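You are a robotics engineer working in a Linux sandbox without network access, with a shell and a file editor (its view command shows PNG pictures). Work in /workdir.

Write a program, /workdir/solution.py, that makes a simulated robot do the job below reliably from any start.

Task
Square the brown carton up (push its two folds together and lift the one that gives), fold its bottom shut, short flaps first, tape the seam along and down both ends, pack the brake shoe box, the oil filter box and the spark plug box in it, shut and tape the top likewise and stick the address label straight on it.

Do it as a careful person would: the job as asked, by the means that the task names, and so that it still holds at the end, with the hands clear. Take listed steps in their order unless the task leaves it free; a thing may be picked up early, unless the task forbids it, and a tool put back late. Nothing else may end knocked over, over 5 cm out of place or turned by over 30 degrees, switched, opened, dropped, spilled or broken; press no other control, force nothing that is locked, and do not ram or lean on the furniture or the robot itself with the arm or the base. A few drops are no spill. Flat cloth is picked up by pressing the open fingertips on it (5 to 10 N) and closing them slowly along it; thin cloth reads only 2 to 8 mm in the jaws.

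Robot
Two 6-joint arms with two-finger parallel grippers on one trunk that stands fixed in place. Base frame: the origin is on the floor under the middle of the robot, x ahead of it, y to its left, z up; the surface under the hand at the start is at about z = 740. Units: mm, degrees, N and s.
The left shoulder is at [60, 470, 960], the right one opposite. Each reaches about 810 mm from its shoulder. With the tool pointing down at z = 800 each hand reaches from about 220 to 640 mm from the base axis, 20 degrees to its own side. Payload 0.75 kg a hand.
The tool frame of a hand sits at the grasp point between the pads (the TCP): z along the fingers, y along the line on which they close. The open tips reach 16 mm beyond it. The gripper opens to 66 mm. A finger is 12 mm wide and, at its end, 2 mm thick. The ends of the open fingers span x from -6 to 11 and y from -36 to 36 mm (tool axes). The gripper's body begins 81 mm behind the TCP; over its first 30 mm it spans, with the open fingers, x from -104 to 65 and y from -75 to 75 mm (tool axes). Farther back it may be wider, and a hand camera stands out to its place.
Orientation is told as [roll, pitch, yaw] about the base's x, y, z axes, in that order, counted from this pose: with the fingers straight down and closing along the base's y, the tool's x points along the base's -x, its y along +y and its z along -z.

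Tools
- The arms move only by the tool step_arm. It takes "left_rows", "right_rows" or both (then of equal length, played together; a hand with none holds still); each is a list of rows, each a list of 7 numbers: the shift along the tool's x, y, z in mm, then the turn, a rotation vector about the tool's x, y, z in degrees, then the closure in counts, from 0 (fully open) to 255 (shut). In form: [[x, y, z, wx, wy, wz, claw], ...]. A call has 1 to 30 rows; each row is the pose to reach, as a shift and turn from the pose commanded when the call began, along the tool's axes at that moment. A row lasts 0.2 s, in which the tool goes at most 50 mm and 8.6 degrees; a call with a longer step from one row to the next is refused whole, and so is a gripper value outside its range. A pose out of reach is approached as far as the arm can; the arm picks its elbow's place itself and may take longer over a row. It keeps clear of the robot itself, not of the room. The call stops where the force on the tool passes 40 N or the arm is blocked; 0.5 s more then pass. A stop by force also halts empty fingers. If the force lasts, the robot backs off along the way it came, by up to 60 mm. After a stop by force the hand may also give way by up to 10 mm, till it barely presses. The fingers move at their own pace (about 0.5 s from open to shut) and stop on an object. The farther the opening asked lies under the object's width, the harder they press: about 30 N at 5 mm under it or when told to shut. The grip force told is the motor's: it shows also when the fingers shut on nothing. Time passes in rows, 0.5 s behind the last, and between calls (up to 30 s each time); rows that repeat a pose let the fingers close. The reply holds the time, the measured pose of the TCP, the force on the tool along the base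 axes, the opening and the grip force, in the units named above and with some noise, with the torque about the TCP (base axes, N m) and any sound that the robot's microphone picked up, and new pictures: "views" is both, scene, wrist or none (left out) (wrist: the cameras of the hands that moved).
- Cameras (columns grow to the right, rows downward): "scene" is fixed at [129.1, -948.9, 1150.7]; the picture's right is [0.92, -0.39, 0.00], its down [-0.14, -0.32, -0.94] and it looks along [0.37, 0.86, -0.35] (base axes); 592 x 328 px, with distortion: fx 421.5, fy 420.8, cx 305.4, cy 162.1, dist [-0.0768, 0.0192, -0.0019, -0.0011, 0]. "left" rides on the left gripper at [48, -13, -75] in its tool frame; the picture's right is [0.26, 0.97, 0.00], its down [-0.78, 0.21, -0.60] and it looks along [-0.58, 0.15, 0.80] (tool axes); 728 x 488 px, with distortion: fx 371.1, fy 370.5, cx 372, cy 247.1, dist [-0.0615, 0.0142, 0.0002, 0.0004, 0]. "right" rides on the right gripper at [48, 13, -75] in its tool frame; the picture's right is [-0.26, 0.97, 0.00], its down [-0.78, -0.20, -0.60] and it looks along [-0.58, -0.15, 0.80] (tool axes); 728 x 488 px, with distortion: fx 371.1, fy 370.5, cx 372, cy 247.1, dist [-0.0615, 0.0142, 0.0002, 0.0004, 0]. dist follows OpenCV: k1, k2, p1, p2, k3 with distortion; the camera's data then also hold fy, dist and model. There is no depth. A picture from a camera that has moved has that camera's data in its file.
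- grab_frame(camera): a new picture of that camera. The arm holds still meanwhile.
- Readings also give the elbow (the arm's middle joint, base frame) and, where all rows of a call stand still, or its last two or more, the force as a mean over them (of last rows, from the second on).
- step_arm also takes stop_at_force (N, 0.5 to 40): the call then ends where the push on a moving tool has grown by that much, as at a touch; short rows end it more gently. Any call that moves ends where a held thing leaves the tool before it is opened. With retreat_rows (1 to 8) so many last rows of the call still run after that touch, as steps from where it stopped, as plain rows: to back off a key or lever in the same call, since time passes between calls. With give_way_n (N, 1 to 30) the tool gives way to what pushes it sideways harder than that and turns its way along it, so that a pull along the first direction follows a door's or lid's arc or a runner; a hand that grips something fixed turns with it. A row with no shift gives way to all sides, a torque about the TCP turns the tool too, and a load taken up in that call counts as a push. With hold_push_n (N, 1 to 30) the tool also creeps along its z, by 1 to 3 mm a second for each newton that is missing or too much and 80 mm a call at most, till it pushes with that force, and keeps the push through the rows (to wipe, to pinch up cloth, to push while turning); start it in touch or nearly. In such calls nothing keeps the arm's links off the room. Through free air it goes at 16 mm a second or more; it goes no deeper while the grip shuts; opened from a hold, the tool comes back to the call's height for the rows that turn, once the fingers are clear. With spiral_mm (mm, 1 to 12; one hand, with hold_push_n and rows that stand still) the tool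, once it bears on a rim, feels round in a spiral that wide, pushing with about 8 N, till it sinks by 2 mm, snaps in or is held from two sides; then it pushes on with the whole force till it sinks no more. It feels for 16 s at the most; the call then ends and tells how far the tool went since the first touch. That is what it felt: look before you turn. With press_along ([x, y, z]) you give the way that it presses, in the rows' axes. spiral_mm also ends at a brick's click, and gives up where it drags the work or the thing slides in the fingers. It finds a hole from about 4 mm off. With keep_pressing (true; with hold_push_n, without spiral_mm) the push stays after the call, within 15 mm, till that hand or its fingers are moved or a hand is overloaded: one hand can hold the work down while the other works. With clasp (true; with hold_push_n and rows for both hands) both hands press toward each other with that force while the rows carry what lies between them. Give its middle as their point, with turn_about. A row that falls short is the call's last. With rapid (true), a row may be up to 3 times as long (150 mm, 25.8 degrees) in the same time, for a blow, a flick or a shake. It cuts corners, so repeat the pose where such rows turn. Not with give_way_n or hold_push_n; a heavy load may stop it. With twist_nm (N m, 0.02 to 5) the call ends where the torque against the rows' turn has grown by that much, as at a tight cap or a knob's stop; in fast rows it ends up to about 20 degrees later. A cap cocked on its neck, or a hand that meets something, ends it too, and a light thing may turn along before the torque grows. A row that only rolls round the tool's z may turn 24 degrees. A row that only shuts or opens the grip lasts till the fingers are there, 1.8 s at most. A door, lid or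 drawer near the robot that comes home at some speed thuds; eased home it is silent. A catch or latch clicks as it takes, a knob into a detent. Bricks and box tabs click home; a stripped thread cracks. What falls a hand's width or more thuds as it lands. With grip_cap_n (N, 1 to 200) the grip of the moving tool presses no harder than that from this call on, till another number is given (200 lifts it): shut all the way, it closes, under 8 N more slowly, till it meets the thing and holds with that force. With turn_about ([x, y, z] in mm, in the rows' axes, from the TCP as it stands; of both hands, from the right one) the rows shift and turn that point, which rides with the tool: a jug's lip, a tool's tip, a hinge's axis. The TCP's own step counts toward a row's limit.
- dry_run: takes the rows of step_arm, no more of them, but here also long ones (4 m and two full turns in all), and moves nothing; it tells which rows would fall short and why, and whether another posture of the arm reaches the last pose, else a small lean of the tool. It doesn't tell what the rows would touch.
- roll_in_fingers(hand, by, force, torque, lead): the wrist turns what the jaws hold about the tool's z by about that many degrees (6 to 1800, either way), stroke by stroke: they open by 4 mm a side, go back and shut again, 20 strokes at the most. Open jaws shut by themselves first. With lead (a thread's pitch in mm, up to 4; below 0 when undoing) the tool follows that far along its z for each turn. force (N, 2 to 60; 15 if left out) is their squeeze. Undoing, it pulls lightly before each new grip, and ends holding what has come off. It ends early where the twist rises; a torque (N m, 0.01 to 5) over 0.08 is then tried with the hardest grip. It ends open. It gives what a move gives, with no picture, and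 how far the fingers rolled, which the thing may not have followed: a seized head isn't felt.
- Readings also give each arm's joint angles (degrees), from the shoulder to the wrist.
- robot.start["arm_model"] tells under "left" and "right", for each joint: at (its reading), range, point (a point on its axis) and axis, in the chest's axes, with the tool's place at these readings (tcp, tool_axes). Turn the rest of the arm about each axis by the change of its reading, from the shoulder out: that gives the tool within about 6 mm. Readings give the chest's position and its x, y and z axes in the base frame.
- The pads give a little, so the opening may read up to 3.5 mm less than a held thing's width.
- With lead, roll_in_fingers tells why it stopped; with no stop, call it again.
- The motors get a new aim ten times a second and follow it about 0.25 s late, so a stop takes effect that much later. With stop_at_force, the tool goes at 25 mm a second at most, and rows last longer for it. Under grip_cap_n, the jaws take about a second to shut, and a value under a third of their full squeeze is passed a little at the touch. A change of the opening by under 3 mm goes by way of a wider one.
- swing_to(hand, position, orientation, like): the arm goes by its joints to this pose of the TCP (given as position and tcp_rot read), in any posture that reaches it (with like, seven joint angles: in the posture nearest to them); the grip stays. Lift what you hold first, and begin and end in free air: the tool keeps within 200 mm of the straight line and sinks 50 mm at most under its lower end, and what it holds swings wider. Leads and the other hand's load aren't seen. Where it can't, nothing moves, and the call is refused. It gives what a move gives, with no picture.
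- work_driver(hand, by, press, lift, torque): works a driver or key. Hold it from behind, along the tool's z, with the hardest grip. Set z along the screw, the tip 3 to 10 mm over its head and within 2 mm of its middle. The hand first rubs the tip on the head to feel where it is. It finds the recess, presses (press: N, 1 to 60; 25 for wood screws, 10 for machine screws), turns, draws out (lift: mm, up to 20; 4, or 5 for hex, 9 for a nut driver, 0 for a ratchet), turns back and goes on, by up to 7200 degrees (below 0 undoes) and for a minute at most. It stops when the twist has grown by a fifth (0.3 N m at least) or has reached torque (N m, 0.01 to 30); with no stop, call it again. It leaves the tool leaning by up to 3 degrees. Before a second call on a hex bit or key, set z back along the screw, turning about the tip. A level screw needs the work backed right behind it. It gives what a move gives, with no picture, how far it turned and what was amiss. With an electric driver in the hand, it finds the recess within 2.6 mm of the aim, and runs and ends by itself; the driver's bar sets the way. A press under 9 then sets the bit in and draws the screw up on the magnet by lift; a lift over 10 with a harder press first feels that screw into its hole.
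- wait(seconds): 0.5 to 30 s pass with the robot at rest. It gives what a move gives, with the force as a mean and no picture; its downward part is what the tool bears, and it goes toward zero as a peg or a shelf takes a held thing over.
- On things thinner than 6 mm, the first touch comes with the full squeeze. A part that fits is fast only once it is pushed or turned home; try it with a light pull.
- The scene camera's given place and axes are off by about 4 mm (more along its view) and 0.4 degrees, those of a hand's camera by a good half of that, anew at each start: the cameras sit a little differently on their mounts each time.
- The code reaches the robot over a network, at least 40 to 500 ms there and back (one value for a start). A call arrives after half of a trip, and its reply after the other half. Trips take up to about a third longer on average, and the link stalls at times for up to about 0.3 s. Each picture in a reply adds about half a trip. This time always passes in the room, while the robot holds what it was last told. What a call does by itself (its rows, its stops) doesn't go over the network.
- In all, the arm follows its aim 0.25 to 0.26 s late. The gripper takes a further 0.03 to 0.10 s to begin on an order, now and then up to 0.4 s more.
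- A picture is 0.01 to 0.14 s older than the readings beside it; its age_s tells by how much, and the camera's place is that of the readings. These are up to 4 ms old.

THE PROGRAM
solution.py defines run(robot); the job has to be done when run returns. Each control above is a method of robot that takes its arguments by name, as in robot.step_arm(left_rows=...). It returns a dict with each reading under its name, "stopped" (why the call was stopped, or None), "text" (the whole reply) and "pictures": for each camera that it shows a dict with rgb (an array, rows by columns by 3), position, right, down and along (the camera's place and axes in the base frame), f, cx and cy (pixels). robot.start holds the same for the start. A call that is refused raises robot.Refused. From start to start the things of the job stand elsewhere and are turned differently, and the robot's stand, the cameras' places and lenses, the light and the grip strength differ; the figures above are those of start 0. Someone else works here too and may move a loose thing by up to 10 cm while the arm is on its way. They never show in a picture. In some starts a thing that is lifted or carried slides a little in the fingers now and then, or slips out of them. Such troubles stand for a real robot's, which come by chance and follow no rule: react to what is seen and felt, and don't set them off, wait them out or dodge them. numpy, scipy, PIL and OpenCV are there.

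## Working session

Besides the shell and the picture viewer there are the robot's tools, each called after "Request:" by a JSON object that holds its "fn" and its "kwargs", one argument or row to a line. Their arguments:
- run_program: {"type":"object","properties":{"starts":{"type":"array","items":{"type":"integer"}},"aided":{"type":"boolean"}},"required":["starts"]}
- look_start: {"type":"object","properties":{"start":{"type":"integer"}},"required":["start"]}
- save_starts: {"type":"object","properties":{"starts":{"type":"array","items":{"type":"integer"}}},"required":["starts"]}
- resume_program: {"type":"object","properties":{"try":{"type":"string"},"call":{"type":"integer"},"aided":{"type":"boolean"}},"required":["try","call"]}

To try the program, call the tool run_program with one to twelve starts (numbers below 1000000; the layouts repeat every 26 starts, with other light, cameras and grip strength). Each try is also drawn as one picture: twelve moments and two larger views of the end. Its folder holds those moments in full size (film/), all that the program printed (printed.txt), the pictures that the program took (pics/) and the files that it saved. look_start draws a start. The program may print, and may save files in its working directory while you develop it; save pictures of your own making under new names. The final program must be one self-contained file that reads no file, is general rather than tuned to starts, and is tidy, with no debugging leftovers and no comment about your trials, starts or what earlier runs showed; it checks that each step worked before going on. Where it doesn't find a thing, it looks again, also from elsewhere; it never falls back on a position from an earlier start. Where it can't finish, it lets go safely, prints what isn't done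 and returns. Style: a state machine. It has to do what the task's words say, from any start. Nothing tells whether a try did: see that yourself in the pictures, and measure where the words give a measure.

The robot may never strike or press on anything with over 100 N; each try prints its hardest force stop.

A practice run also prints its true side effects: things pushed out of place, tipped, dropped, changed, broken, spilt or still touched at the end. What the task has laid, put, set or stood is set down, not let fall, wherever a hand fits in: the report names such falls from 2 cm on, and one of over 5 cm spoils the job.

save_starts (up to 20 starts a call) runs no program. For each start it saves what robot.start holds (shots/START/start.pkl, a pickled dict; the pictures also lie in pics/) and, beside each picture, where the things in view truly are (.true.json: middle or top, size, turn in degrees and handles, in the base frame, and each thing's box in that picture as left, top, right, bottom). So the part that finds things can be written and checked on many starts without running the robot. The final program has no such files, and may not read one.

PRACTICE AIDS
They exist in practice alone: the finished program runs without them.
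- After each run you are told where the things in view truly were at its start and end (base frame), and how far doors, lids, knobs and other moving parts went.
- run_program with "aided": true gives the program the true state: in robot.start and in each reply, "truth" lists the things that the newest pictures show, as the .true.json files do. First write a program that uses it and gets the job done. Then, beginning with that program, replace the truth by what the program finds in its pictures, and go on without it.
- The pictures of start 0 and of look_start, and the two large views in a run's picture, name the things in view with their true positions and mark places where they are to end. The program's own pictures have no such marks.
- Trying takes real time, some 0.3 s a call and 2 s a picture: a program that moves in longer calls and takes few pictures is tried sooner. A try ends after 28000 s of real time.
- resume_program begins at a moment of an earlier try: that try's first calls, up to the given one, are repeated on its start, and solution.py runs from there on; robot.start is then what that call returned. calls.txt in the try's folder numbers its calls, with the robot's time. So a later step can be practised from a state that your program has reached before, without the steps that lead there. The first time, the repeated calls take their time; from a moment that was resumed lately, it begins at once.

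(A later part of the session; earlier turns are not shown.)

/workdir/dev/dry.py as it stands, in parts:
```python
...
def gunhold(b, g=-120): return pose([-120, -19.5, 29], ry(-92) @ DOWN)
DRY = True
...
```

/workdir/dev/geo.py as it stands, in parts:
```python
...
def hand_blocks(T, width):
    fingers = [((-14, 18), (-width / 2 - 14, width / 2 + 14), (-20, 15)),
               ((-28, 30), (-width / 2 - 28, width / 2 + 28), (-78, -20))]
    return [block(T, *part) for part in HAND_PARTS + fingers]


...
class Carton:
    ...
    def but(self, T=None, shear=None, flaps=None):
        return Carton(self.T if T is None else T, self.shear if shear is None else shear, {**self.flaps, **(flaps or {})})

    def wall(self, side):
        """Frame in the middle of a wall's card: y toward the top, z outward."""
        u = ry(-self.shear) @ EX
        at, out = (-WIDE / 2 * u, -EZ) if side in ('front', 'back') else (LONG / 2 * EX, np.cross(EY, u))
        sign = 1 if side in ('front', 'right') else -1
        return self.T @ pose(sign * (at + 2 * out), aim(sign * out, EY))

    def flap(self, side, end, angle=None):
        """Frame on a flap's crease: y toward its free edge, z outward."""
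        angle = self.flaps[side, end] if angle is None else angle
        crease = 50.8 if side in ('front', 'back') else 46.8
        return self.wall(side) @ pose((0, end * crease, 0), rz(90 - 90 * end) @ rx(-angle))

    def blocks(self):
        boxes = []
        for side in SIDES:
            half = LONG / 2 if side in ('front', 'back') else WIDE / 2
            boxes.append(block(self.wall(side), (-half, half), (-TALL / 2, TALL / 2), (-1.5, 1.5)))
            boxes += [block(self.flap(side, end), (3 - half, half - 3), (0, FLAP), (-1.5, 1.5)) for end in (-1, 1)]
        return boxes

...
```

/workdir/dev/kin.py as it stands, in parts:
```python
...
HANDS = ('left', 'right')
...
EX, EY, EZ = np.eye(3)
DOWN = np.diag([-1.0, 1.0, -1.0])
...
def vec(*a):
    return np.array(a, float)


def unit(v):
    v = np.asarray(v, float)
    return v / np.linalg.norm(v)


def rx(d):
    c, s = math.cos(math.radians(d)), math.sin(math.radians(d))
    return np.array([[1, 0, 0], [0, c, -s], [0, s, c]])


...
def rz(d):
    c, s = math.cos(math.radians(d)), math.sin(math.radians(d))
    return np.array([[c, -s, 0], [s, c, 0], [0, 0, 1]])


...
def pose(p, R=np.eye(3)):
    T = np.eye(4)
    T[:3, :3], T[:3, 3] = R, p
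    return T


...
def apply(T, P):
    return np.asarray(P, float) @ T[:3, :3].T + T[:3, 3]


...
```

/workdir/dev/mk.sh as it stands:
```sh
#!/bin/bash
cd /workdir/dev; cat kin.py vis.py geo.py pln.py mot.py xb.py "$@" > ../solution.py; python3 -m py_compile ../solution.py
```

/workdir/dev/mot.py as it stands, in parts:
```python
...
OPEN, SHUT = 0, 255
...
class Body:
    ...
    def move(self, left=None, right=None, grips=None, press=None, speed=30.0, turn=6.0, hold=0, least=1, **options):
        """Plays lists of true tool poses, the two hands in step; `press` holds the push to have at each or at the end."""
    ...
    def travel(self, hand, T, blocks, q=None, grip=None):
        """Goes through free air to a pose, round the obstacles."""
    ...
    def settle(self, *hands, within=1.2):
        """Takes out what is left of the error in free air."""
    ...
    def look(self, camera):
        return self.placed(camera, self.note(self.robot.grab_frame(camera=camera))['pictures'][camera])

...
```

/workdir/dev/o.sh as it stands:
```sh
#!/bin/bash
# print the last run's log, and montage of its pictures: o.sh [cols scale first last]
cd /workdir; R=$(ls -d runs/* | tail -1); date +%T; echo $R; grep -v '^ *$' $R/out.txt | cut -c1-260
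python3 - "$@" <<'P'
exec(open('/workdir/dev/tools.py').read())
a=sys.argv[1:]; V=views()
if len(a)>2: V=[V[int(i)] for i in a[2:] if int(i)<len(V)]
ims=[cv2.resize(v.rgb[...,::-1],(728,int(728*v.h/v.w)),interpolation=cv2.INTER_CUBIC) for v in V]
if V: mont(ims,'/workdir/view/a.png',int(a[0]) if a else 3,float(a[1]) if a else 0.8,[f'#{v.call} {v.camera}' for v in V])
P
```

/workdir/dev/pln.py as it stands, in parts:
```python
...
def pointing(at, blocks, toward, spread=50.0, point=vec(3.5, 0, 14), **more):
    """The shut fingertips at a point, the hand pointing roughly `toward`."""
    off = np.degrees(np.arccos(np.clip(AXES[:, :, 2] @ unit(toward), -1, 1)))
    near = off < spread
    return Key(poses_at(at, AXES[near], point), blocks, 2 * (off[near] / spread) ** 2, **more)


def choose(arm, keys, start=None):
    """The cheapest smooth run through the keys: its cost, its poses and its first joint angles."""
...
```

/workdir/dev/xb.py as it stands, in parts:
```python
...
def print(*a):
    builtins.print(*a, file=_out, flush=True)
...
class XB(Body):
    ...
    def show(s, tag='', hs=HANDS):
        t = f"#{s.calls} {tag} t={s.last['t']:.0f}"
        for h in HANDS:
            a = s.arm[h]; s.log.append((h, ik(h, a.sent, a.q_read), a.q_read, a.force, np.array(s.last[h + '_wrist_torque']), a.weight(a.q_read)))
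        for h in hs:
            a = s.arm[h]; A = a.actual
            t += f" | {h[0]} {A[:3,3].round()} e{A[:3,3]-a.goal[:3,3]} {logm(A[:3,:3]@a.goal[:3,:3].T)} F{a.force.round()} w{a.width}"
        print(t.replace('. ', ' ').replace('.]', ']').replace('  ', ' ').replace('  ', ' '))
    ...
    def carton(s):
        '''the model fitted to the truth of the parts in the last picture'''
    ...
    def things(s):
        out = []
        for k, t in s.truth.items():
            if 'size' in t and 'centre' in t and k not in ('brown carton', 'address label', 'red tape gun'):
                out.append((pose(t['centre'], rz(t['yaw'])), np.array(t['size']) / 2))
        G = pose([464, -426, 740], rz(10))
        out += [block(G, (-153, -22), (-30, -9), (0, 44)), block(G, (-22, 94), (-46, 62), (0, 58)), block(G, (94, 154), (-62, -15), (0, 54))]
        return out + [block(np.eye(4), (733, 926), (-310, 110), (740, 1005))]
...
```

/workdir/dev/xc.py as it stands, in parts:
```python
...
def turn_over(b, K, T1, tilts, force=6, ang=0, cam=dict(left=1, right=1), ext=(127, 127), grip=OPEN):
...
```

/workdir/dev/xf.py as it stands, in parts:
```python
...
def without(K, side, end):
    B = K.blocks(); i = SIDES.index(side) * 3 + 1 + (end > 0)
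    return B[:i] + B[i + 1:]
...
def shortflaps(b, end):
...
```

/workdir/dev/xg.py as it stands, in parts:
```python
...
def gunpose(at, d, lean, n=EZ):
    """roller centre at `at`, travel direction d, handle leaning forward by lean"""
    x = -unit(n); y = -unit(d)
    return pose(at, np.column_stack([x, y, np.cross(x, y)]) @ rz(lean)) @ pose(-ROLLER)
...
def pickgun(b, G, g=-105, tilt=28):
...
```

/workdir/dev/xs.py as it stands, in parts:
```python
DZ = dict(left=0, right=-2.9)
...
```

```bash
cd /workdir && dev/o.sh 3 0.5
```

```text
07:05:29
runs/028_start11
     lW=90 rW=90 carton[346, -110, 866] y-91 t90
     K [ 422.4 -111.   866.4] X [  -1. -100.   -0.] Y [   0.    0. -100.] res 0.6
plan left 17.0 0.8s [array([-0., -4., -9.]), array([-0., -4., -9.]), array([-0., -4., -9.]), array([  1.,  -2., -10.]), array([  1.,  -2., -10.])] [340, 308, 282, 252, 221, 166, 115, 83, 147]
plan right 18.0 2.1s [array([ 1.,  4., -9.]), array([ 1.,  4., -9.]), array([  1.,   2., -10.]), array([  1.,  -0., -10.]), array([  2.,  -0., -10.])] [400, 400, 400, 400, 400, 317, 214, 89, 172]
#55 fold 4 t=110 | l [446 15 957] e[ 6.1 6.5 -0.3] [ 0.6 -0.1 0.7] F[-11 15 -1] w65.5 | r [ 437 -233 959] e[ 2.3 -2 0.2] [-0.1 -0 0 ] F[-8 -8 1] w65.5
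     bT=5 lB=37 lW=84 rB=29 rW=84 carton[354, -96, 866] y-90 t90
#57 fold 7 t=113 | l [445 -11 920] e[7.5 5.5 1.8] [ 0.1 -0.2 1 ] F[-9 13 1] w66.0 | r [ 438 -205 924] e[ 2.7 -1.7 1.7] [ 0.2 0 -0.2] F[-8 -6 3] w65.8
     bT=4 lB=95 lW=88 rB=96 rW=88 carton[355, -101, 866] y-91 t90
#59 fold 8 t=115 | l [439 -15 893] e[2.7 0.6 2.6] [-0.4 -0.3 0.2] F[0 0 5] w66.0 | r [ 436 -203 897] e[2.5 2.2 6.1] [ 0.6 -0.8 -0.1] F[7 4 3] w66.0
     bT=2 fB=-2 lB=122 lW=87 rB=125 rW=87 carton[352, -101, 866] y-91 t90
STOPPED stopped in row 4 (left hand): the held thing left the tool; the commanded pose is now the measured one
#61 pinch t=117 | l [441 -2 887] e[0 0 0] [0 0 0] F[ 4 -4 0] w19.9 | r [ 436 -215 894] e[0 0 0] [0 0 0] F[-5 -2 -1] w17.2
     lB=164 lW=89 rB=154 rW=89 carton[352, -109, 867] y-91 t90
     K [ 429.2 -112.   866.5] X [  -2. -100.   -0.] Y [   0.    0. -100.] res 0.6
     lB=88 lW=88 rB=86 rW=88 carton[351, -109, 866] y-90 t90
     K [ 428.1 -111.2  866.4] X [  -1. -100.   -0.] Y [   0.    0. -100.] res 0.8
```

```bash
cd /workdir/dev
cat >> xf.py <<'E'
def longflaps(b, end, xl=10, xr=-35, r=60, f=4.5):
    b.look(); K = b.carton(); W = b.things(); P = {}; Q = {}; F = {}; extra = [[]] * 20
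    A = (0, 15, 35, 55, 72, 90)
    for h, side, x in (('left', 'front', xl), ('right', 'back', xr)):
        dz = vec(0, 0, DZ[h]); keys = []; F[h] = [0 * EX]
        x = x * (K.flap(side, end)[:3, 0] @ K.T[:3, 0])
        def pt(a, r, off): return apply(K.flap(side, end, a), (x, r, 1.5 + off)) + dz
        def toward(a): return -unit(K.flap(side, end, a)[:3, 2] * 0.5 + EZ * 0.5 + K.wall(side)[:3, 2] * 0.3)
        def Ka(a): return K.but(flaps={('front', end): a, ('back', end): a})
        keys.append(pointing(pt(0, r, 20), W + K.blocks() + extra[0], toward(0), 60, touch=False))
        for a in A:
            keys.append(pointing(pt(a, r, 1), W + extra[len(keys)] + (Ka(a).blocks() if a == 90 else without(Ka(a), side, end)), toward(a), 60))
            F[h].append(-K.flap(side, end, a)[:3, 2] * (f if a else 0))
        if h == 'left':
            keys.append(pointing(pt(90, 77 + 12, 1), W + Ka(90).blocks(), toward(90), 60))
        cost, P[h], Q[h] = choose(b.arm[h], keys)
        extra = [hand_blocks(T, 0) for T in P[h]]
        print('plan', side, round(cost, 1), [(T[:3, 2] * 10).round() for T in P[h][::2]])
    for h in HANDS: b.travel(h, P[h][0], W + K.blocks(), q=Q[h], grip=SHUT)
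    b.settle(*HANDS)
    for i, j in ((1, 3), (3, 5), (5, 7)):
        b.move(**{h: P[h][i:j] for h in HANDS}, press={h: F[h][i:j] for h in HANDS}, speed=6, turn=4); b.show(f'fold {j}'); b.look()
    K = b.carton()
    b.move(left=P['left'][7], press=dict(left=-5 * EZ), speed=4); b.show('slide'); b.look(); b.carton()
    b.move(right=pose([0, 0, 60]) @ b.right.goal, press=dict(right=0 * EX), speed=8); b.show('off'); b.look(); b.carton()
E
cat > e_a.py <<'E'
def exp(b):
    K = b.K; T1 = pose([405, -185, 866.8], rz(-130) @ rx(-90))
    K = turn_over(b, K, T1, dict(left=(-10, -45), right=(0, 10)))
    if DRY: b.carton = lambda: b.K.but(T1, 90, {('left', -1): 89, ('right', -1): 89})
    longflaps(b, -1)
E
python3 ck.py 28 65 && tail -1 ../runs/028_start11/calls.txt; ./mk.sh ck_state.py xs.py xc.py xf.py e_a.py && python3 dry.py 11; grep plan /tmp/dry/out.txt
```

```text
/workdir/runs/028_start11
65 121.8 s grab_frame
DRY: ok
plan front 20.1 [array([ 5., -6., -6.]), array([ 5., -6., -6.]), array([ 5., -6., -6.]), array([ 5., -6., -6.])]
plan back 2.8 [array([-4.,  6., -6.]), array([-4.,  6., -6.]), array([-4.,  4., -9.]), array([-3.,  2., -9.])]
```

Request:
{"fn": "resume_program", "kwargs": {
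  "try": "028_start11",
  "call": 65,
  "aided": true
}}

```text
start 11: the program ran to its end; ended at 188 s after 36 calls; force stops 0; side effects: carton back bottom is still touched; carton front bottom is still touched; picture: runs/029_start11/film.png
truly, at the start (base frame, mm): brown carton middle [440.0, -25.0, 742.0], turned -90.0 degrees; brake shoe box middle [375.0, 225.0, 757.0], turned 0.0 degrees; brown carton inside top [395.0, -25.0, 818.0], turned -90.0 degrees; oil filter box middle [446.0, 360.0, 760.0], turned 148.0 degrees; spark plug box middle [341.0, 160.0, 752.0], turned 167.0 degrees; address label middle [545.0, 220.0, 815.0], turned -90.0 degrees; brown carton front bottom flap middle [351.0, -25.0, 742.0], turned to 0.0 degrees (shut 90.0, open 0.0); brown carton back bottom flap middle [351.0, -175.0, 751.0], turned to 0.0 degrees (shut 90.0, open 0.0); brown carton left bottom flap middle [355.0, 10.0, 748.0], turned to 0.0 degrees (shut 90.0, open 0.0); brown carton back wall middle [440.0, -175.0, 751.0], turned to 178.0 degrees (shut 90.0, open 0.0); brown carton left wall middle [440.0, 10.0, 748.0], turned to 2.0 degrees (shut 90.0, open 0.0); label feeder middle [571.0, 220.0, 777.0], turned -90.0 degrees; brown carton front top flap middle [529.0, -25.0, 742.0], turned to 0.0 degrees (shut 90.0, open 0.0); brown carton left top flap middle [525.0, 10.0, 748.0], turned to 0.0 degrees (shut 90.0, open 0.0); brown carton back top flap middle [529.0, -175.0, 751.0], turned to 0.0 degrees (shut 90.0, open 0.0); red tape gun middle [464.0, -426.0, 769.0], turned 10.0 degrees
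truly, at the end (base frame, mm): brown carton middle [342.0, -145.0, 866.0], turned -126.0 degrees; brake shoe box middle [373.0, 231.0, 757.0], turned 2.0 degrees; brown carton inside top [405.0, -190.0, 911.0], turned -126.0 degrees; oil filter box middle [446.0, 360.0, 760.0], turned 148.0 degrees; spark plug box middle [341.0, 160.0, 752.0], turned 167.0 degrees; address label middle [545.0, 220.0, 815.0], turned -90.0 degrees; brown carton front bottom flap middle [373.0, -167.0, 918.0], turned to 88.9 degrees (shut 90.0, open 0.0); brown carton back bottom flap middle [436.0, -212.0, 917.0], turned to 90.0 degrees (shut 90.0, open 0.0); brown carton right bottom flap middle [362.0, -250.0, 913.0], turned to 89.7 degrees (shut 90.0, open 0.0); brown carton left bottom flap middle [447.0, -130.0, 913.0], turned to 89.7 degrees (shut 90.0, open 0.0); brown carton back wall middle [467.0, -235.0, 866.0], turned to 90.2 degrees (shut 90.0, open 0.0); brown carton left wall middle [470.0, -99.0, 866.0], turned to 89.8 degrees (shut 90.0, open 0.0); brown carton front top flap middle [341.0, -144.0, 778.0], turned to -1.2 degrees (shut 90.0, open 0.0); brown carton left top flap middle [470.0, -99.0, 781.0], turned to 0.0 degrees (shut 90.0, open 0.0); red tape gun middle [464.0, -426.0, 769.0], turned 10.0 degrees; leaflet middle [829.0, -100.0, 873.0], turned -90.0 degrees
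truly, parts that move: brown carton front bottom flap turns from 90 (shut) to 0 (open) degrees: 0 at the start, -2.2 to 89.3 on the way, 88.9 at the end; brown carton back bottom flap turns from 90 (shut) to 0 (open) degrees: 0 at the start, -1.4 to 90.3 on the way, 90 at the end; brown carton left bottom flap turns from 90 (shut) to 0 (open) degrees: 0 at the start, 0 to 163.8 on the way, 89.7 at the end; brown carton back wall turns from 90 (shut) to 0 (open) degrees: 178 at the start, 87.6 to 178 on the way, 90.2 at the end; brown carton left wall turns from 90 (shut) to 0 (open) degrees: 2 at the start, 2 to 92.4 on the way, 89.8 at the end; brown carton front top flap turns from 90 (shut) to 0 (open) degrees: 0 at the start, -1.2 to 1.5 on the way, -1.2 at the end; brown carton left top flap turns from 90 (shut) to 0 (open) degrees: 0 at the start, 0 to 0 on the way, 0 at the end; brown carton back top flap turns from 90 (shut) to 0 (open) degrees: 0 at the start, 0 to 4.8 on the way, 2.4 at the end
```

```bash
cd /workdir && dev/o.sh 3 0.6 5 7 8 9 10 11 | tail -n +12
```

```text
#79 carry 13 t=150 | l [484 -77 879] e[ 2 2.8 -2 ] [0.4 0.7 0.6] F[-4 14 4] w66.0 | r [ 326 -289 877] e[-0.7 -2 -0.7] [-0.1 0.4 -0.3] F[-2 -8 2] w65.8
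     lB=88 lW=92 rB=85 rW=92 carton[346, -139, 879] y-131 t89
     K [ 406.6 -186.4  880. ] X [-65. -76.   0.] Y [   1.   -1. -100.] res 0.6
#81 down t=152 | l [484 -79 868] e[ 1.4 1.4 -1.2] [0.1 0.6 0.8] F[-4 13 5] w66.0 | r [ 320 -286 866] e[-6.9 1 -0.2] [0.2 1.2 0.2] F[-6 -6 5] w65.8
     lB=88 lW=92 rB=85 rW=92 carton[344, -136, 868] y-132 t90
     K [ 403.3 -185.4  868.2] X [-67. -74.   0.] Y [  -0.   -0. -100.] res 0.6
#84 free t=155 | l [497 -62 868] e[-1.8 -1.3 -1 ] [-0 0.5 -0.1] F[-7 5 5] w66.0 | r [ 308 -304 867] e[-3.3 2.9 1.4] [0.4 0.1 0.5] F[5 0 2] w65.8
     lB=88 lW=92 rB=85 rW=92 carton[344, -135, 866] y-133 t90
     K [ 402.9 -184.7  866.4] X [-68. -74.  -0.] Y [  -0.    0. -100.] res 0.5
     K [ 402.9 -184.7  866.4] X [-68. -74.  -0.] Y [  -0.    0. -100.] res 0.5
plan front 19.3 [array([ 3., -7., -6.]), array([ 3., -7., -6.]), array([ 3., -7., -6.]), array([ 3., -7., -6.])]
plan back 2.7 [array([-4.,  6., -6.]), array([-4.,  6., -6.]), array([-4.,  4., -9.]), array([-3.,  2., -9.])]
#92 fold 3 t=176 | l [ 335 -142 984] e[-5 1 -1.7] [ 0.3 0.3 -0.4] F[-10 15 -1] w0.0 | r [ 486 -209 985] e[ 3.6 -2.4 1 ] [ 0.4 -0.1 -0.6] F[14 -0 1] w0.0
     bB=12 fB=12 lB=88 lW=88 rB=86 rW=88 carton[342, -137, 866] y-126 t90
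#94 fold 5 t=179 | l [ 361 -167 965] e[-5.1 -0.6 1.1] [-0.3 0.1 -0.3] F[-9 14 4] w0.0 | r [ 461 -184 967] e[ 4.4 -5.9 3.2] [-0.5 -0.4 -0.5] F[ 9 -1 6] w0.0
     bB=50 fB=52 lB=88 lW=90 rB=87 rW=90 carton[340, -144, 866] y-126 t90
#96 fold 7 t=182 | l [ 371 -174 929] e[-3.4 0 1.1] [-0.2 0.4 -0.2] F[-2 1 7] w0.0 | r [ 450 -172 931] e[ 4.3 -4.3 0.4] [-0.5 0.1 -0.6] F[-11 -8 6] w0.0
     bB=90 fB=89 lB=90 lW=90 rB=90 rW=90 carton[342, -144, 866] y-126 t90
     K [ 404.  -189.1  866.3] X [-58. -81.   0.] Y [  -0.   -0. -100.] res 0.9
#98 slide t=185 | l [ 392 -194 928] e[-3.7 -0.4 0.1] [ 0.1 0.1 -0.7] F[-9 14 5] w0.0 | r [ 451 -172 931] e[ 4.5 -4.2 0.4] [-0.7 -0 -0.4] F[-9 -8 5] w0.0
     bB=90 fB=89 lB=90 lW=90 rB=90 rW=90 carton[342, -145, 866] y-126 t90
     K [ 404.2 -189.6  866.3] X [-58. -81.   0.] Y [  -0.    0. -100.] res 0.9
#100 off t=188 | l [ 392 -194 929] e[-3.4 -0.7 0.5] [-0.1 0.2 -0.7] F[-7 13 4] w0.0 | r [ 449 -168 989] e[ 2.6 -0.8 -1 ] [-0.5 0.2 -0.2] F[-1 0 -4] w0.0
     K [ 404.5 -189.9  866.2] X [-58. -81.   0.] Y [  -0.    0. -100.] res 0.9
```

View /workdir/view/a.png

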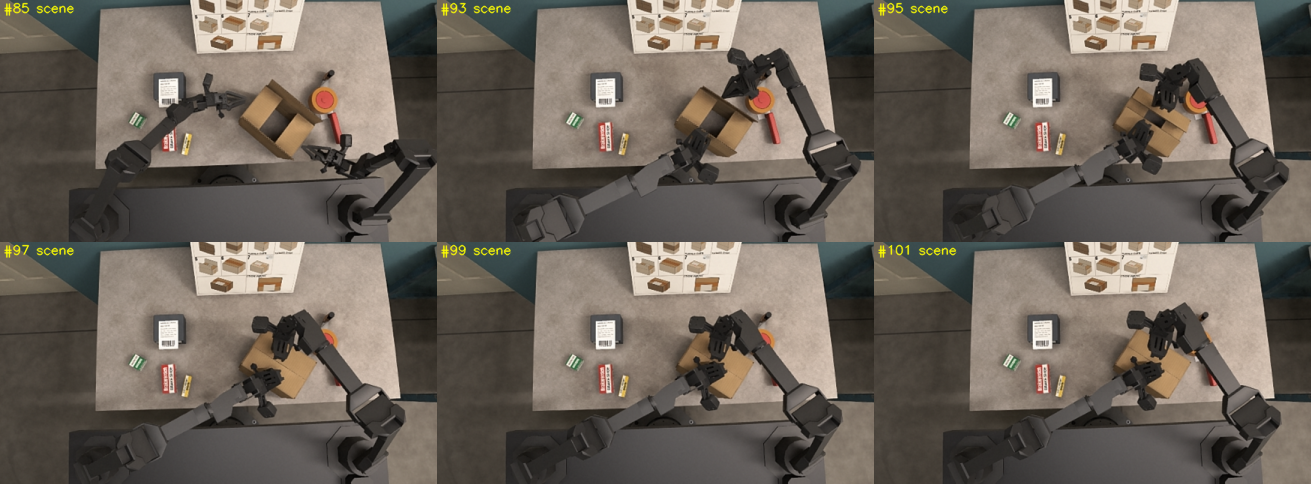

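```bash
cd /workdir/dev
cat > e_a.py <<'E'
def exp(b):
    K = b.K; G = pose([464, -426, 740], rz(10))
    T = G @ pose([-105, -19.5, 29], DOWN)
    b.travel('right', pose([0, 0, 110]) @ T, b.things() + K.blocks(), grip=60)
    H = pickgun(b, G); b.v['H'] = H
    X = K.T[:3, 0]; top = K.T[2, 3] + 52.3
    def at(x, z, lean): return pose([0, 0, DZ['right']]) @ gunpose(vec(*(K.T[:3, 3] + x * X)[:2], top + z), X, lean) @ H
    b.move(right=[at(0, 130, 25), at(-120, 90, 30), at(-150, 20, 22), at(-145, -42, 12)], speed=15); b.settle('right'); b.show('before', ['right']); b.look(); gunhold(b)
    b.move(right=at(-125.5, -42, 12), speed=4); b.move(press=dict(right=4 * X)); b.show('wall', ['right']); b.look(); b.look('right')
    b.move(right=[at(-125.5, -20, 12), at(-125.5, 0, 15)], speed=5); b.show('edge', ['right']); b.look()
    b.move(right=[at(-122, 8.5, 20), at(-113.5, 12, 26), at(-90, 12, 35)], press=dict(right=[3 * X - 2 * EZ, -6 * EZ, -8 * EZ]), speed=5); b.show('top', ['right']); b.look()
    b.move(right=at(-60, 12, 35), speed=5); b.show('top', ['right']); b.look(); b.look('right'); b.carton()
E
python3 ck.py 29 101; ./mk.sh ck_state.py xs.py xc.py xf.py xg.py e_a.py && python3 dry.py 11
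```

```text
/workdir/runs/029_start11
DRY: FAIL #110 lifted t=20 | r [ 445 -45
  File "<string>", line 789, in run
  File "<string>", line 991, in exp
  File "<string>", line 570, in move
Trouble: the right arm does not reach [ 445. -134. 1200.] [ 23.  -2. -36.] [ 39.7  31.4  17.3   4.  108.1  77.8]
```

```bash
cd /workdir/dev; ls -la
```

```text
total 192
drwxr-xr-x 2 agent agent  4096 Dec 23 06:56 .
drwxr-xr-x 9 agent agent  4096 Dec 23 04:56 ..
-rw-r--r-- 1 agent agent  5116 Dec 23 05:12 ba.py
-rw-r--r-- 1 agent agent   549 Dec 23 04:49 base.py
-rw-r--r-- 1 agent agent   303 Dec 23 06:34 ck.py
-rw-r--r-- 1 agent agent  5526 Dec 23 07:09 ck_state.py
-rw-r--r-- 1 agent agent  2437 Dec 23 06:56 dry.py
-rw-r--r-- 1 agent agent  1072 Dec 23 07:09 e_a.py
-rw-r--r-- 1 agent agent  1173 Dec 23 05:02 e_cal.py
-rw-r--r-- 1 agent agent  1988 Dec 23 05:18 e_gun.py
-rw-r--r-- 1 agent agent  1674 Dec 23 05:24 e_gun2.py
-rw-r--r-- 1 agent agent   675 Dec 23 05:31 e_hand.py
-rw-r--r-- 1 agent agent  1234 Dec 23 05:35 e_sq.py
-rw-r--r-- 1 agent agent  1670 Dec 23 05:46 e_sq2.py
-rw-r--r-- 1 agent agent    69 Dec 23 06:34 e_sq3.py
-rw-r--r-- 1 agent agent  1969 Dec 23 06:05 e_tape.py
-rw-r--r-- 1 agent agent  2128 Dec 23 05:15 fitcal.py
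-rw-r--r-- 1 agent agent  1082 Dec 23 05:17 fitsag.py
-rw-r--r-- 1 agent agent  7254 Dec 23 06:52 geo.py
-rw-r--r-- 1 agent agent  4287 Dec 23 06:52 kin.py
-rw-r--r-- 1 agent agent  1851 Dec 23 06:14 lay.py
-rwxr-xr-x 1 agent agent   134 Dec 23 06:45 mk.sh
-rw-r--r-- 1 agent agent   896 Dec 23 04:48 mont.py
-rw-r--r-- 1 agent agent 11357 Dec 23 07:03 mot.py
-rw-r--r-- 1 agent agent   534 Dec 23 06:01 nose.py
-rwxr-xr-x 1 agent agent   571 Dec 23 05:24 o.sh
-rw-r--r-- 1 agent agent  5001 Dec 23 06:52 pln.py
-rw-r--r-- 1 agent agent   896 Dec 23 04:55 sift_test.py
-rw-r--r-- 1 agent agent  1531 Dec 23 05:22 tools.py
-rw-r--r-- 1 agent agent  1781 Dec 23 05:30 vis.py
-rw-r--r-- 1 agent agent  6160 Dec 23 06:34 xb.py
-rw-r--r-- 1 agent agent  4174 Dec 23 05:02 xbot.py
-rw-r--r-- 1 agent agent  1955 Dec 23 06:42 xc.py
-rw-r--r-- 1 agent agent  6416 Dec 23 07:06 xf.py
-rw-r--r-- 1 agent agent  1308 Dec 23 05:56 xg.py
-rw-r--r-- 1 agent agent  2131 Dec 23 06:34 xs.py
```

```bash
cd /workdir/dev; cat kin.py; cat geo.py
```

```text
import itertools
import math
import numpy as np
import cv2
from scipy.spatial.transform import Rotation as Rot
from scipy.optimize import least_squares

HANDS = ('left', 'right')
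TABLE = 740.0
EX, EY, EZ = np.eye(3)
DOWN = np.diag([-1.0, 1.0, -1.0])
SHOULDER = {'left': np.array([60.0, 470.0, 960.0]), 'right': np.array([60.0, -470.0, 960.0])}
SIGN = {'left': np.array([-1, 1, 1, -1, 1, -1.0]), 'right': np.ones(6)}
Q_LO = np.array([-175, -104, 2, -175, -105, -175.0])
Q_HI = np.array([175, 70, 178, 175, 126, 175.0])
UPPER, UPPER_BEND, FORE, WRIST = math.hypot(60, 300), math.degrees(math.atan2(60, 300)), 300.0, 199.7


def vec(*a):
    return np.array(a, float)


def unit(v):
    v = np.asarray(v, float)
    return v / np.linalg.norm(v)


def rx(d):
    c, s = math.cos(math.radians(d)), math.sin(math.radians(d))
    return np.array([[1, 0, 0], [0, c, -s], [0, s, c]])


def ry(d):
    c, s = math.cos(math.radians(d)), math.sin(math.radians(d))
    return np.array([[c, 0, s], [0, 1, 0], [-s, 0, c]])


def rz(d):
    c, s = math.cos(math.radians(d)), math.sin(math.radians(d))
    return np.array([[c, -s, 0], [s, c, 0], [0, 0, 1]])


def expm(w):
    """Rotation matrix of a rotation vector in degrees."""
    return cv2.Rodrigues(np.radians(np.asarray(w, float)))[0]


def logm(R):
    return Rot.from_matrix(R).as_rotvec(degrees=True)


def from_rpy(r):
    return rz(r[2]) @ ry(r[1]) @ rx(r[0]) @ DOWN


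def to_rpy(R):
    return Rot.from_matrix(R @ DOWN).as_euler('xyz', degrees=True)


def aim(z, y):
    """Tool axes with the fingers along z, closing as nearly along y as can be."""
    z = unit(z)
    y = unit(np.asarray(y, float) - z * np.dot(y, z))
    return np.column_stack([np.cross(y, z), y, z])


def pose(p, R=np.eye(3)):
    T = np.eye(4)
    T[:3, :3], T[:3, 3] = R, p
    return T


def inv(T):
    return pose(-T[:3, :3].T @ T[:3, 3], T[:3, :3].T)


def apply(T, P):
    return np.asarray(P, float) @ T[:3, :3].T + T[:3, 3]


def wrap(a, period=360.0):
    return (a + period / 2) % period - period / 2


def chain(hand, q):
    """Tool pose, and a point on and the direction of each joint axis."""
    R1 = rz(q[0])
    R2 = R1 @ ry(q[1])
    R3 = R2 @ ry(q[2])
    R4 = R3 @ rz(q[3])
    R5 = R4 @ ry(q[4])
    s = SHOULDER[hand]
    e = s + R2 @ vec(60, 0, 300)
    w = e + FORE * R3[:, 2]
    T = pose(w + WRIST * R5[:, 2], R5 @ rz(q[5]))
    return T, np.array([s, s, e, w, w, w]), np.array([EZ, R1[:, 1], R1[:, 1], R3[:, 2], R4[:, 1], R5[:, 2]])


def fk(hand, q):
    return chain(hand, q)[0]


def ik(hand, T, near=None):
    """Joint angles for a tool pose (the wrist's posture nearest to `near`), or None beyond the arm's length."""
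    w = T[:3, 3] - WRIST * T[:3, 2] - SHOULDER[hand]
    r, d = math.hypot(w[0], w[1]), np.linalg.norm(w)
    c = (d * d - UPPER ** 2 - FORE ** 2) / (2 * UPPER * FORE)
    if abs(c) > 1:
        return None
    bend = math.acos(c)
    q1 = math.degrees(math.atan2(w[1], w[0]))
    q2 = math.degrees(math.atan2(r, w[2]) - math.atan2(FORE * math.sin(bend), UPPER + FORE * c)) - UPPER_BEND
    q3 = math.degrees(bend) + UPPER_BEND
    M = (rz(q1) @ ry(q2 + q3)).T @ T[:3, :3]
    q5 = math.degrees(math.acos(min(1, max(-1, M[2, 2]))))
    q4 = math.degrees(math.atan2(M[1, 2], M[0, 2]))
    q6 = math.degrees(math.atan2(M[2, 1], -M[2, 0]))
    a, b = vec(q1, q2, q3, q4, q5, q6), vec(q1, q2, q3, wrap(q4 + 180), -q5, wrap(q6 + 180))
    if near is None:
        return a
    for q in (a, b):
        q[[3, 5]] = near[[3, 5]] + wrap(q[[3, 5]] - near[[3, 5]])
    return a if np.abs(a - near).sum() <= np.abs(b - near).sum() else b


def slack(q):
    """Degrees left to the nearest joint stop or to the stretched elbow."""
    if q is None:
        return -99.0
    return float(min((q - Q_LO).min(), (Q_HI - q).min(), q[2] - 22))


def joints(hand, reading):
    return np.delete(np.array(reading[hand + '_joint angles'], float), 2) * SIGN[hand]


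def read_pose(hand, reading):
    return pose(reading[hand + '_position'], from_rpy(reading[hand + '_tcp_rot']))


def blend(A, B, s):
    return pose(A[:3, 3] + s * (B[:3, 3] - A[:3, 3]), A[:3, :3] @ expm(s * logm(A[:3, :3].T @ B[:3, :3])))


def apart(A, B):
    return float(np.linalg.norm(A[:3, 3] - B[:3, 3])), float(np.linalg.norm(logm(A[:3, :3].T @ B[:3, :3])))



def block(T, xs, ys, zs):
    """A box given by its extents in the frame T: its centre's pose and half sizes."""
    lo, hi = np.array([xs, ys, zs], float).T
    return T @ pose((lo + hi) / 2), (hi - lo) / 2


HAND_PARTS = [((-38, 25), (-75, 75), (-104, -78)), ((25, 63), (-25, 25), (-97, -73)),
              ((-115, -38), (-25, 25), (-145, -98)), ((-35, 35), (-35, 35), (-230, -104))]
FINGER_ALONG, FINGER_THICK = [0, 15, 35, 55, 75, 93], [2, 7, 14, 24, 28, 28]


def balls(part):
    """A box as balls (x, y, z, radius) that fill it, and its corners."""
    lo, hi = np.array(part, float).T
    r = (hi - lo).min() / 2
    axes = [np.linspace(a + r, b - r, 1 + math.ceil((b - a - 2 * r) / (1.5 * r))) for a, b in zip(lo, hi)]
    inside = [(*p, r) for p in itertools.product(*axes)]
    return inside + [(*p, 3) for p in itertools.product(*zip(lo + 3, hi - 3))]


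def hand_balls(width, skip):
    """The hand as balls, without the last `skip` mm of the fingertips."""
    found = [ball for part in HAND_PARTS for ball in balls(part)]
    for along in (1, 7, 14, 22, 32, 44, 58, 75):
        if along > skip:
            r, s = np.interp(along, FINGER_ALONG, FINGER_THICK) / 2, along / 73
            found += [(x, side * (width / 2 + 0.087 * along + r), 15 - along, r) for side in (-1, 1)
                      for x in np.linspace(r - 1.5 - 26.5 * s, 8.5 + 21.5 * s - r, 2 if along < 20 else 3)]
    return np.array(found)


def hand_blocks(T, width):
    fingers = [((-14, 18), (-width / 2 - 14, width / 2 + 14), (-20, 15)),
               ((-28, 30), (-width / 2 - 28, width / 2 + 28), (-78, -20))]
    return [block(T, *part) for part in HAND_PARTS + fingers]


def link_blocks(hand, q):
    _, P, _ = chain(hand, q)
    return [block(pose(a, aim(b - a, np.cross(b - a, EZ + 0.01))), (-r, r), (-r, r), (-20, np.linalg.norm(b - a) + 20))
            for a, b, r in ((P[1], P[2], 42), (P[2], P[3], 36))]


def distances(points, blocks, within):
    """Distance of each point to the table or the nearest box, as far as it is under `within`."""
    flat = points.reshape(-1, 3)
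    lo, hi = flat.min(0) - within, flat.max(0) + within
    least = np.minimum(flat[:, 2] - TABLE, within)
    for T, half in blocks:
        span = np.abs(T[:3, :3]) @ half
        if (T[:3, 3] + span > lo).all() and (T[:3, 3] - span < hi).all():
            d = np.abs((flat - T[:3, 3]) @ T[:3, :3]) - half
            out = np.maximum(d, 0)
            deep = np.minimum(np.maximum(np.maximum(d[:, 0], d[:, 1]), d[:, 2]), 0)
            least = np.minimum(least, np.sqrt(np.einsum('ij,ij->i', out, out)) + deep)
    return least.reshape(points.shape[:-1])


LONG, WIDE, TALL, FLAP = 220.0, 150.0, 101.0, 76.0
SIDES = ('front', 'right', 'back', 'left')
ROBOT_STAND = block(np.eye(4), (-400, 175), (-700, 700), (700, 853))


class Carton:
    """The carton. Its frame lies in its middle: x along the long walls, y toward the top, z from front to back."""

    def __init__(self, T, shear=2.0, flaps=None):
        self.T, self.shear = T, shear
        self.flaps = {(side, end): 0.0 for side in SIDES for end in (-1, 1)}
        self.flaps.update(flaps or {})

    def but(self, T=None, shear=None, flaps=None):
        return Carton(self.T if T is None else T, self.shear if shear is None else shear, {**self.flaps, **(flaps or {})})

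    def wall(self, side):
        """Frame in the middle of a wall's card: y toward the top, z outward."""
        u = ry(-self.shear) @ EX
        at, out = (-WIDE / 2 * u, -EZ) if side in ('front', 'back') else (LONG / 2 * EX, np.cross(EY, u))
        sign = 1 if side in ('front', 'right') else -1
        return self.T @ pose(sign * (at + 2 * out), aim(sign * out, EY))

    def flap(self, side, end, angle=None):
        """Frame on a flap's crease: y toward its free edge, z outward."""
        angle = self.flaps[side, end] if angle is None else angle
        crease = 50.8 if side in ('front', 'back') else 46.8
        return self.wall(side) @ pose((0, end * crease, 0), rz(90 - 90 * end) @ rx(-angle))

    def blocks(self):
        boxes = []
        for side in SIDES:
            half = LONG / 2 if side in ('front', 'back') else WIDE / 2
            boxes.append(block(self.wall(side), (-half, half), (-TALL / 2, TALL / 2), (-1.5, 1.5)))
            boxes += [block(self.flap(side, end), (3 - half, half - 3), (0, FLAP), (-1.5, 1.5)) for end in (-1, 1)]
        return boxes

    @staticmethod
    def lying(front, shear, flaps=None):
        """The carton on its front wall, from the frame under that wall's middle."""
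        return Carton(front @ pose(3.5 * EZ + WIDE / 2 * ry(-shear) @ EX), shear, flaps)


class Room:
    """What one arm has to keep clear of."""

    def __init__(self, hand, blocks, width=66.0, skip=0.0):
        self.hand, self.blocks = hand, list(blocks) + [ROBOT_STAND]
        self.balls = hand_balls(width, skip)

    def gap(self, q):
        T, P, _ = chain(self.hand, q)
        points = np.vstack([apply(T, self.balls[:, :3]), P[2] + np.linspace(0, 1, 9)[:, None] * (P[3] - P[2])])
        return (distances(points, self.blocks, 70) - np.append(self.balls[:, 3], [38] * 9)).min()

    def way(self, start, goal, offset, margin=18.0):
        """A clear path of joint angles, by two random trees that grow toward each other."""
        scale = vec(8, 8, 6, 3, 3.5, 1.5)
        ends = [(q, self.gap(q) - 2) for q in (start, goal)]

        def free(a, b):
            n = int(np.linalg.norm((b - a) * scale) / 14) + 1
            for k in np.argsort(np.arange(1, n + 1) * 0.618 % 1) + 1:
                q = a + (b - a) * k / n
                need = min([margin] + [gap + 0.12 * np.linalg.norm((q - end) * scale) for end, gap in ends])
                if slack(q - offset) < 0.6 or self.gap(q) < need:
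                    return False
            return True

        def tidy(path):
            for _ in range(25):
                if len(path) > 2:
                    i, j = sorted(rng.choice(len(path), 2, replace=False))
                    if j > i + 1 and free(path[i], path[j]):
                        path = path[:i + 1] + path[j:]
            return path

        rng = np.random.default_rng(0)
        if free(start, goal):
            return [goal]
        trees = [[(start, None)], [(goal, None)]]
        for k in range(900):
            grown, other = trees[k % 2], trees[1 - k % 2]
            mix = start + rng.uniform(-0.1, 1.1) * (goal - start)
            aimed = mix + vec(0, -12, 0, 0, 0, 0) + rng.normal(0, 1, 6) * vec(12, 14, 16, 15, 15, 15) * (0.5 + k / 200)
            node = min(grown, key=lambda n: np.linalg.norm((n[0] - aimed) * scale))
            q = node[0] + (aimed - node[0]) * min(1, 110 / np.linalg.norm((aimed - node[0]) * scale))
            if not free(node[0], q):
                continue
            grown.append((q, node))
            near = min(other, key=lambda n: np.linalg.norm((n[0] - q) * scale))
            if free(q, near[0]):
                halves = [[], []]
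                for half, n in zip(halves, (grown[-1], near)):
                    while n is not None:
                        half.append(n[0])
                        n = n[1]
                return tidy(halves[k % 2][::-1] + halves[1 - k % 2])[1:]
        return None
```

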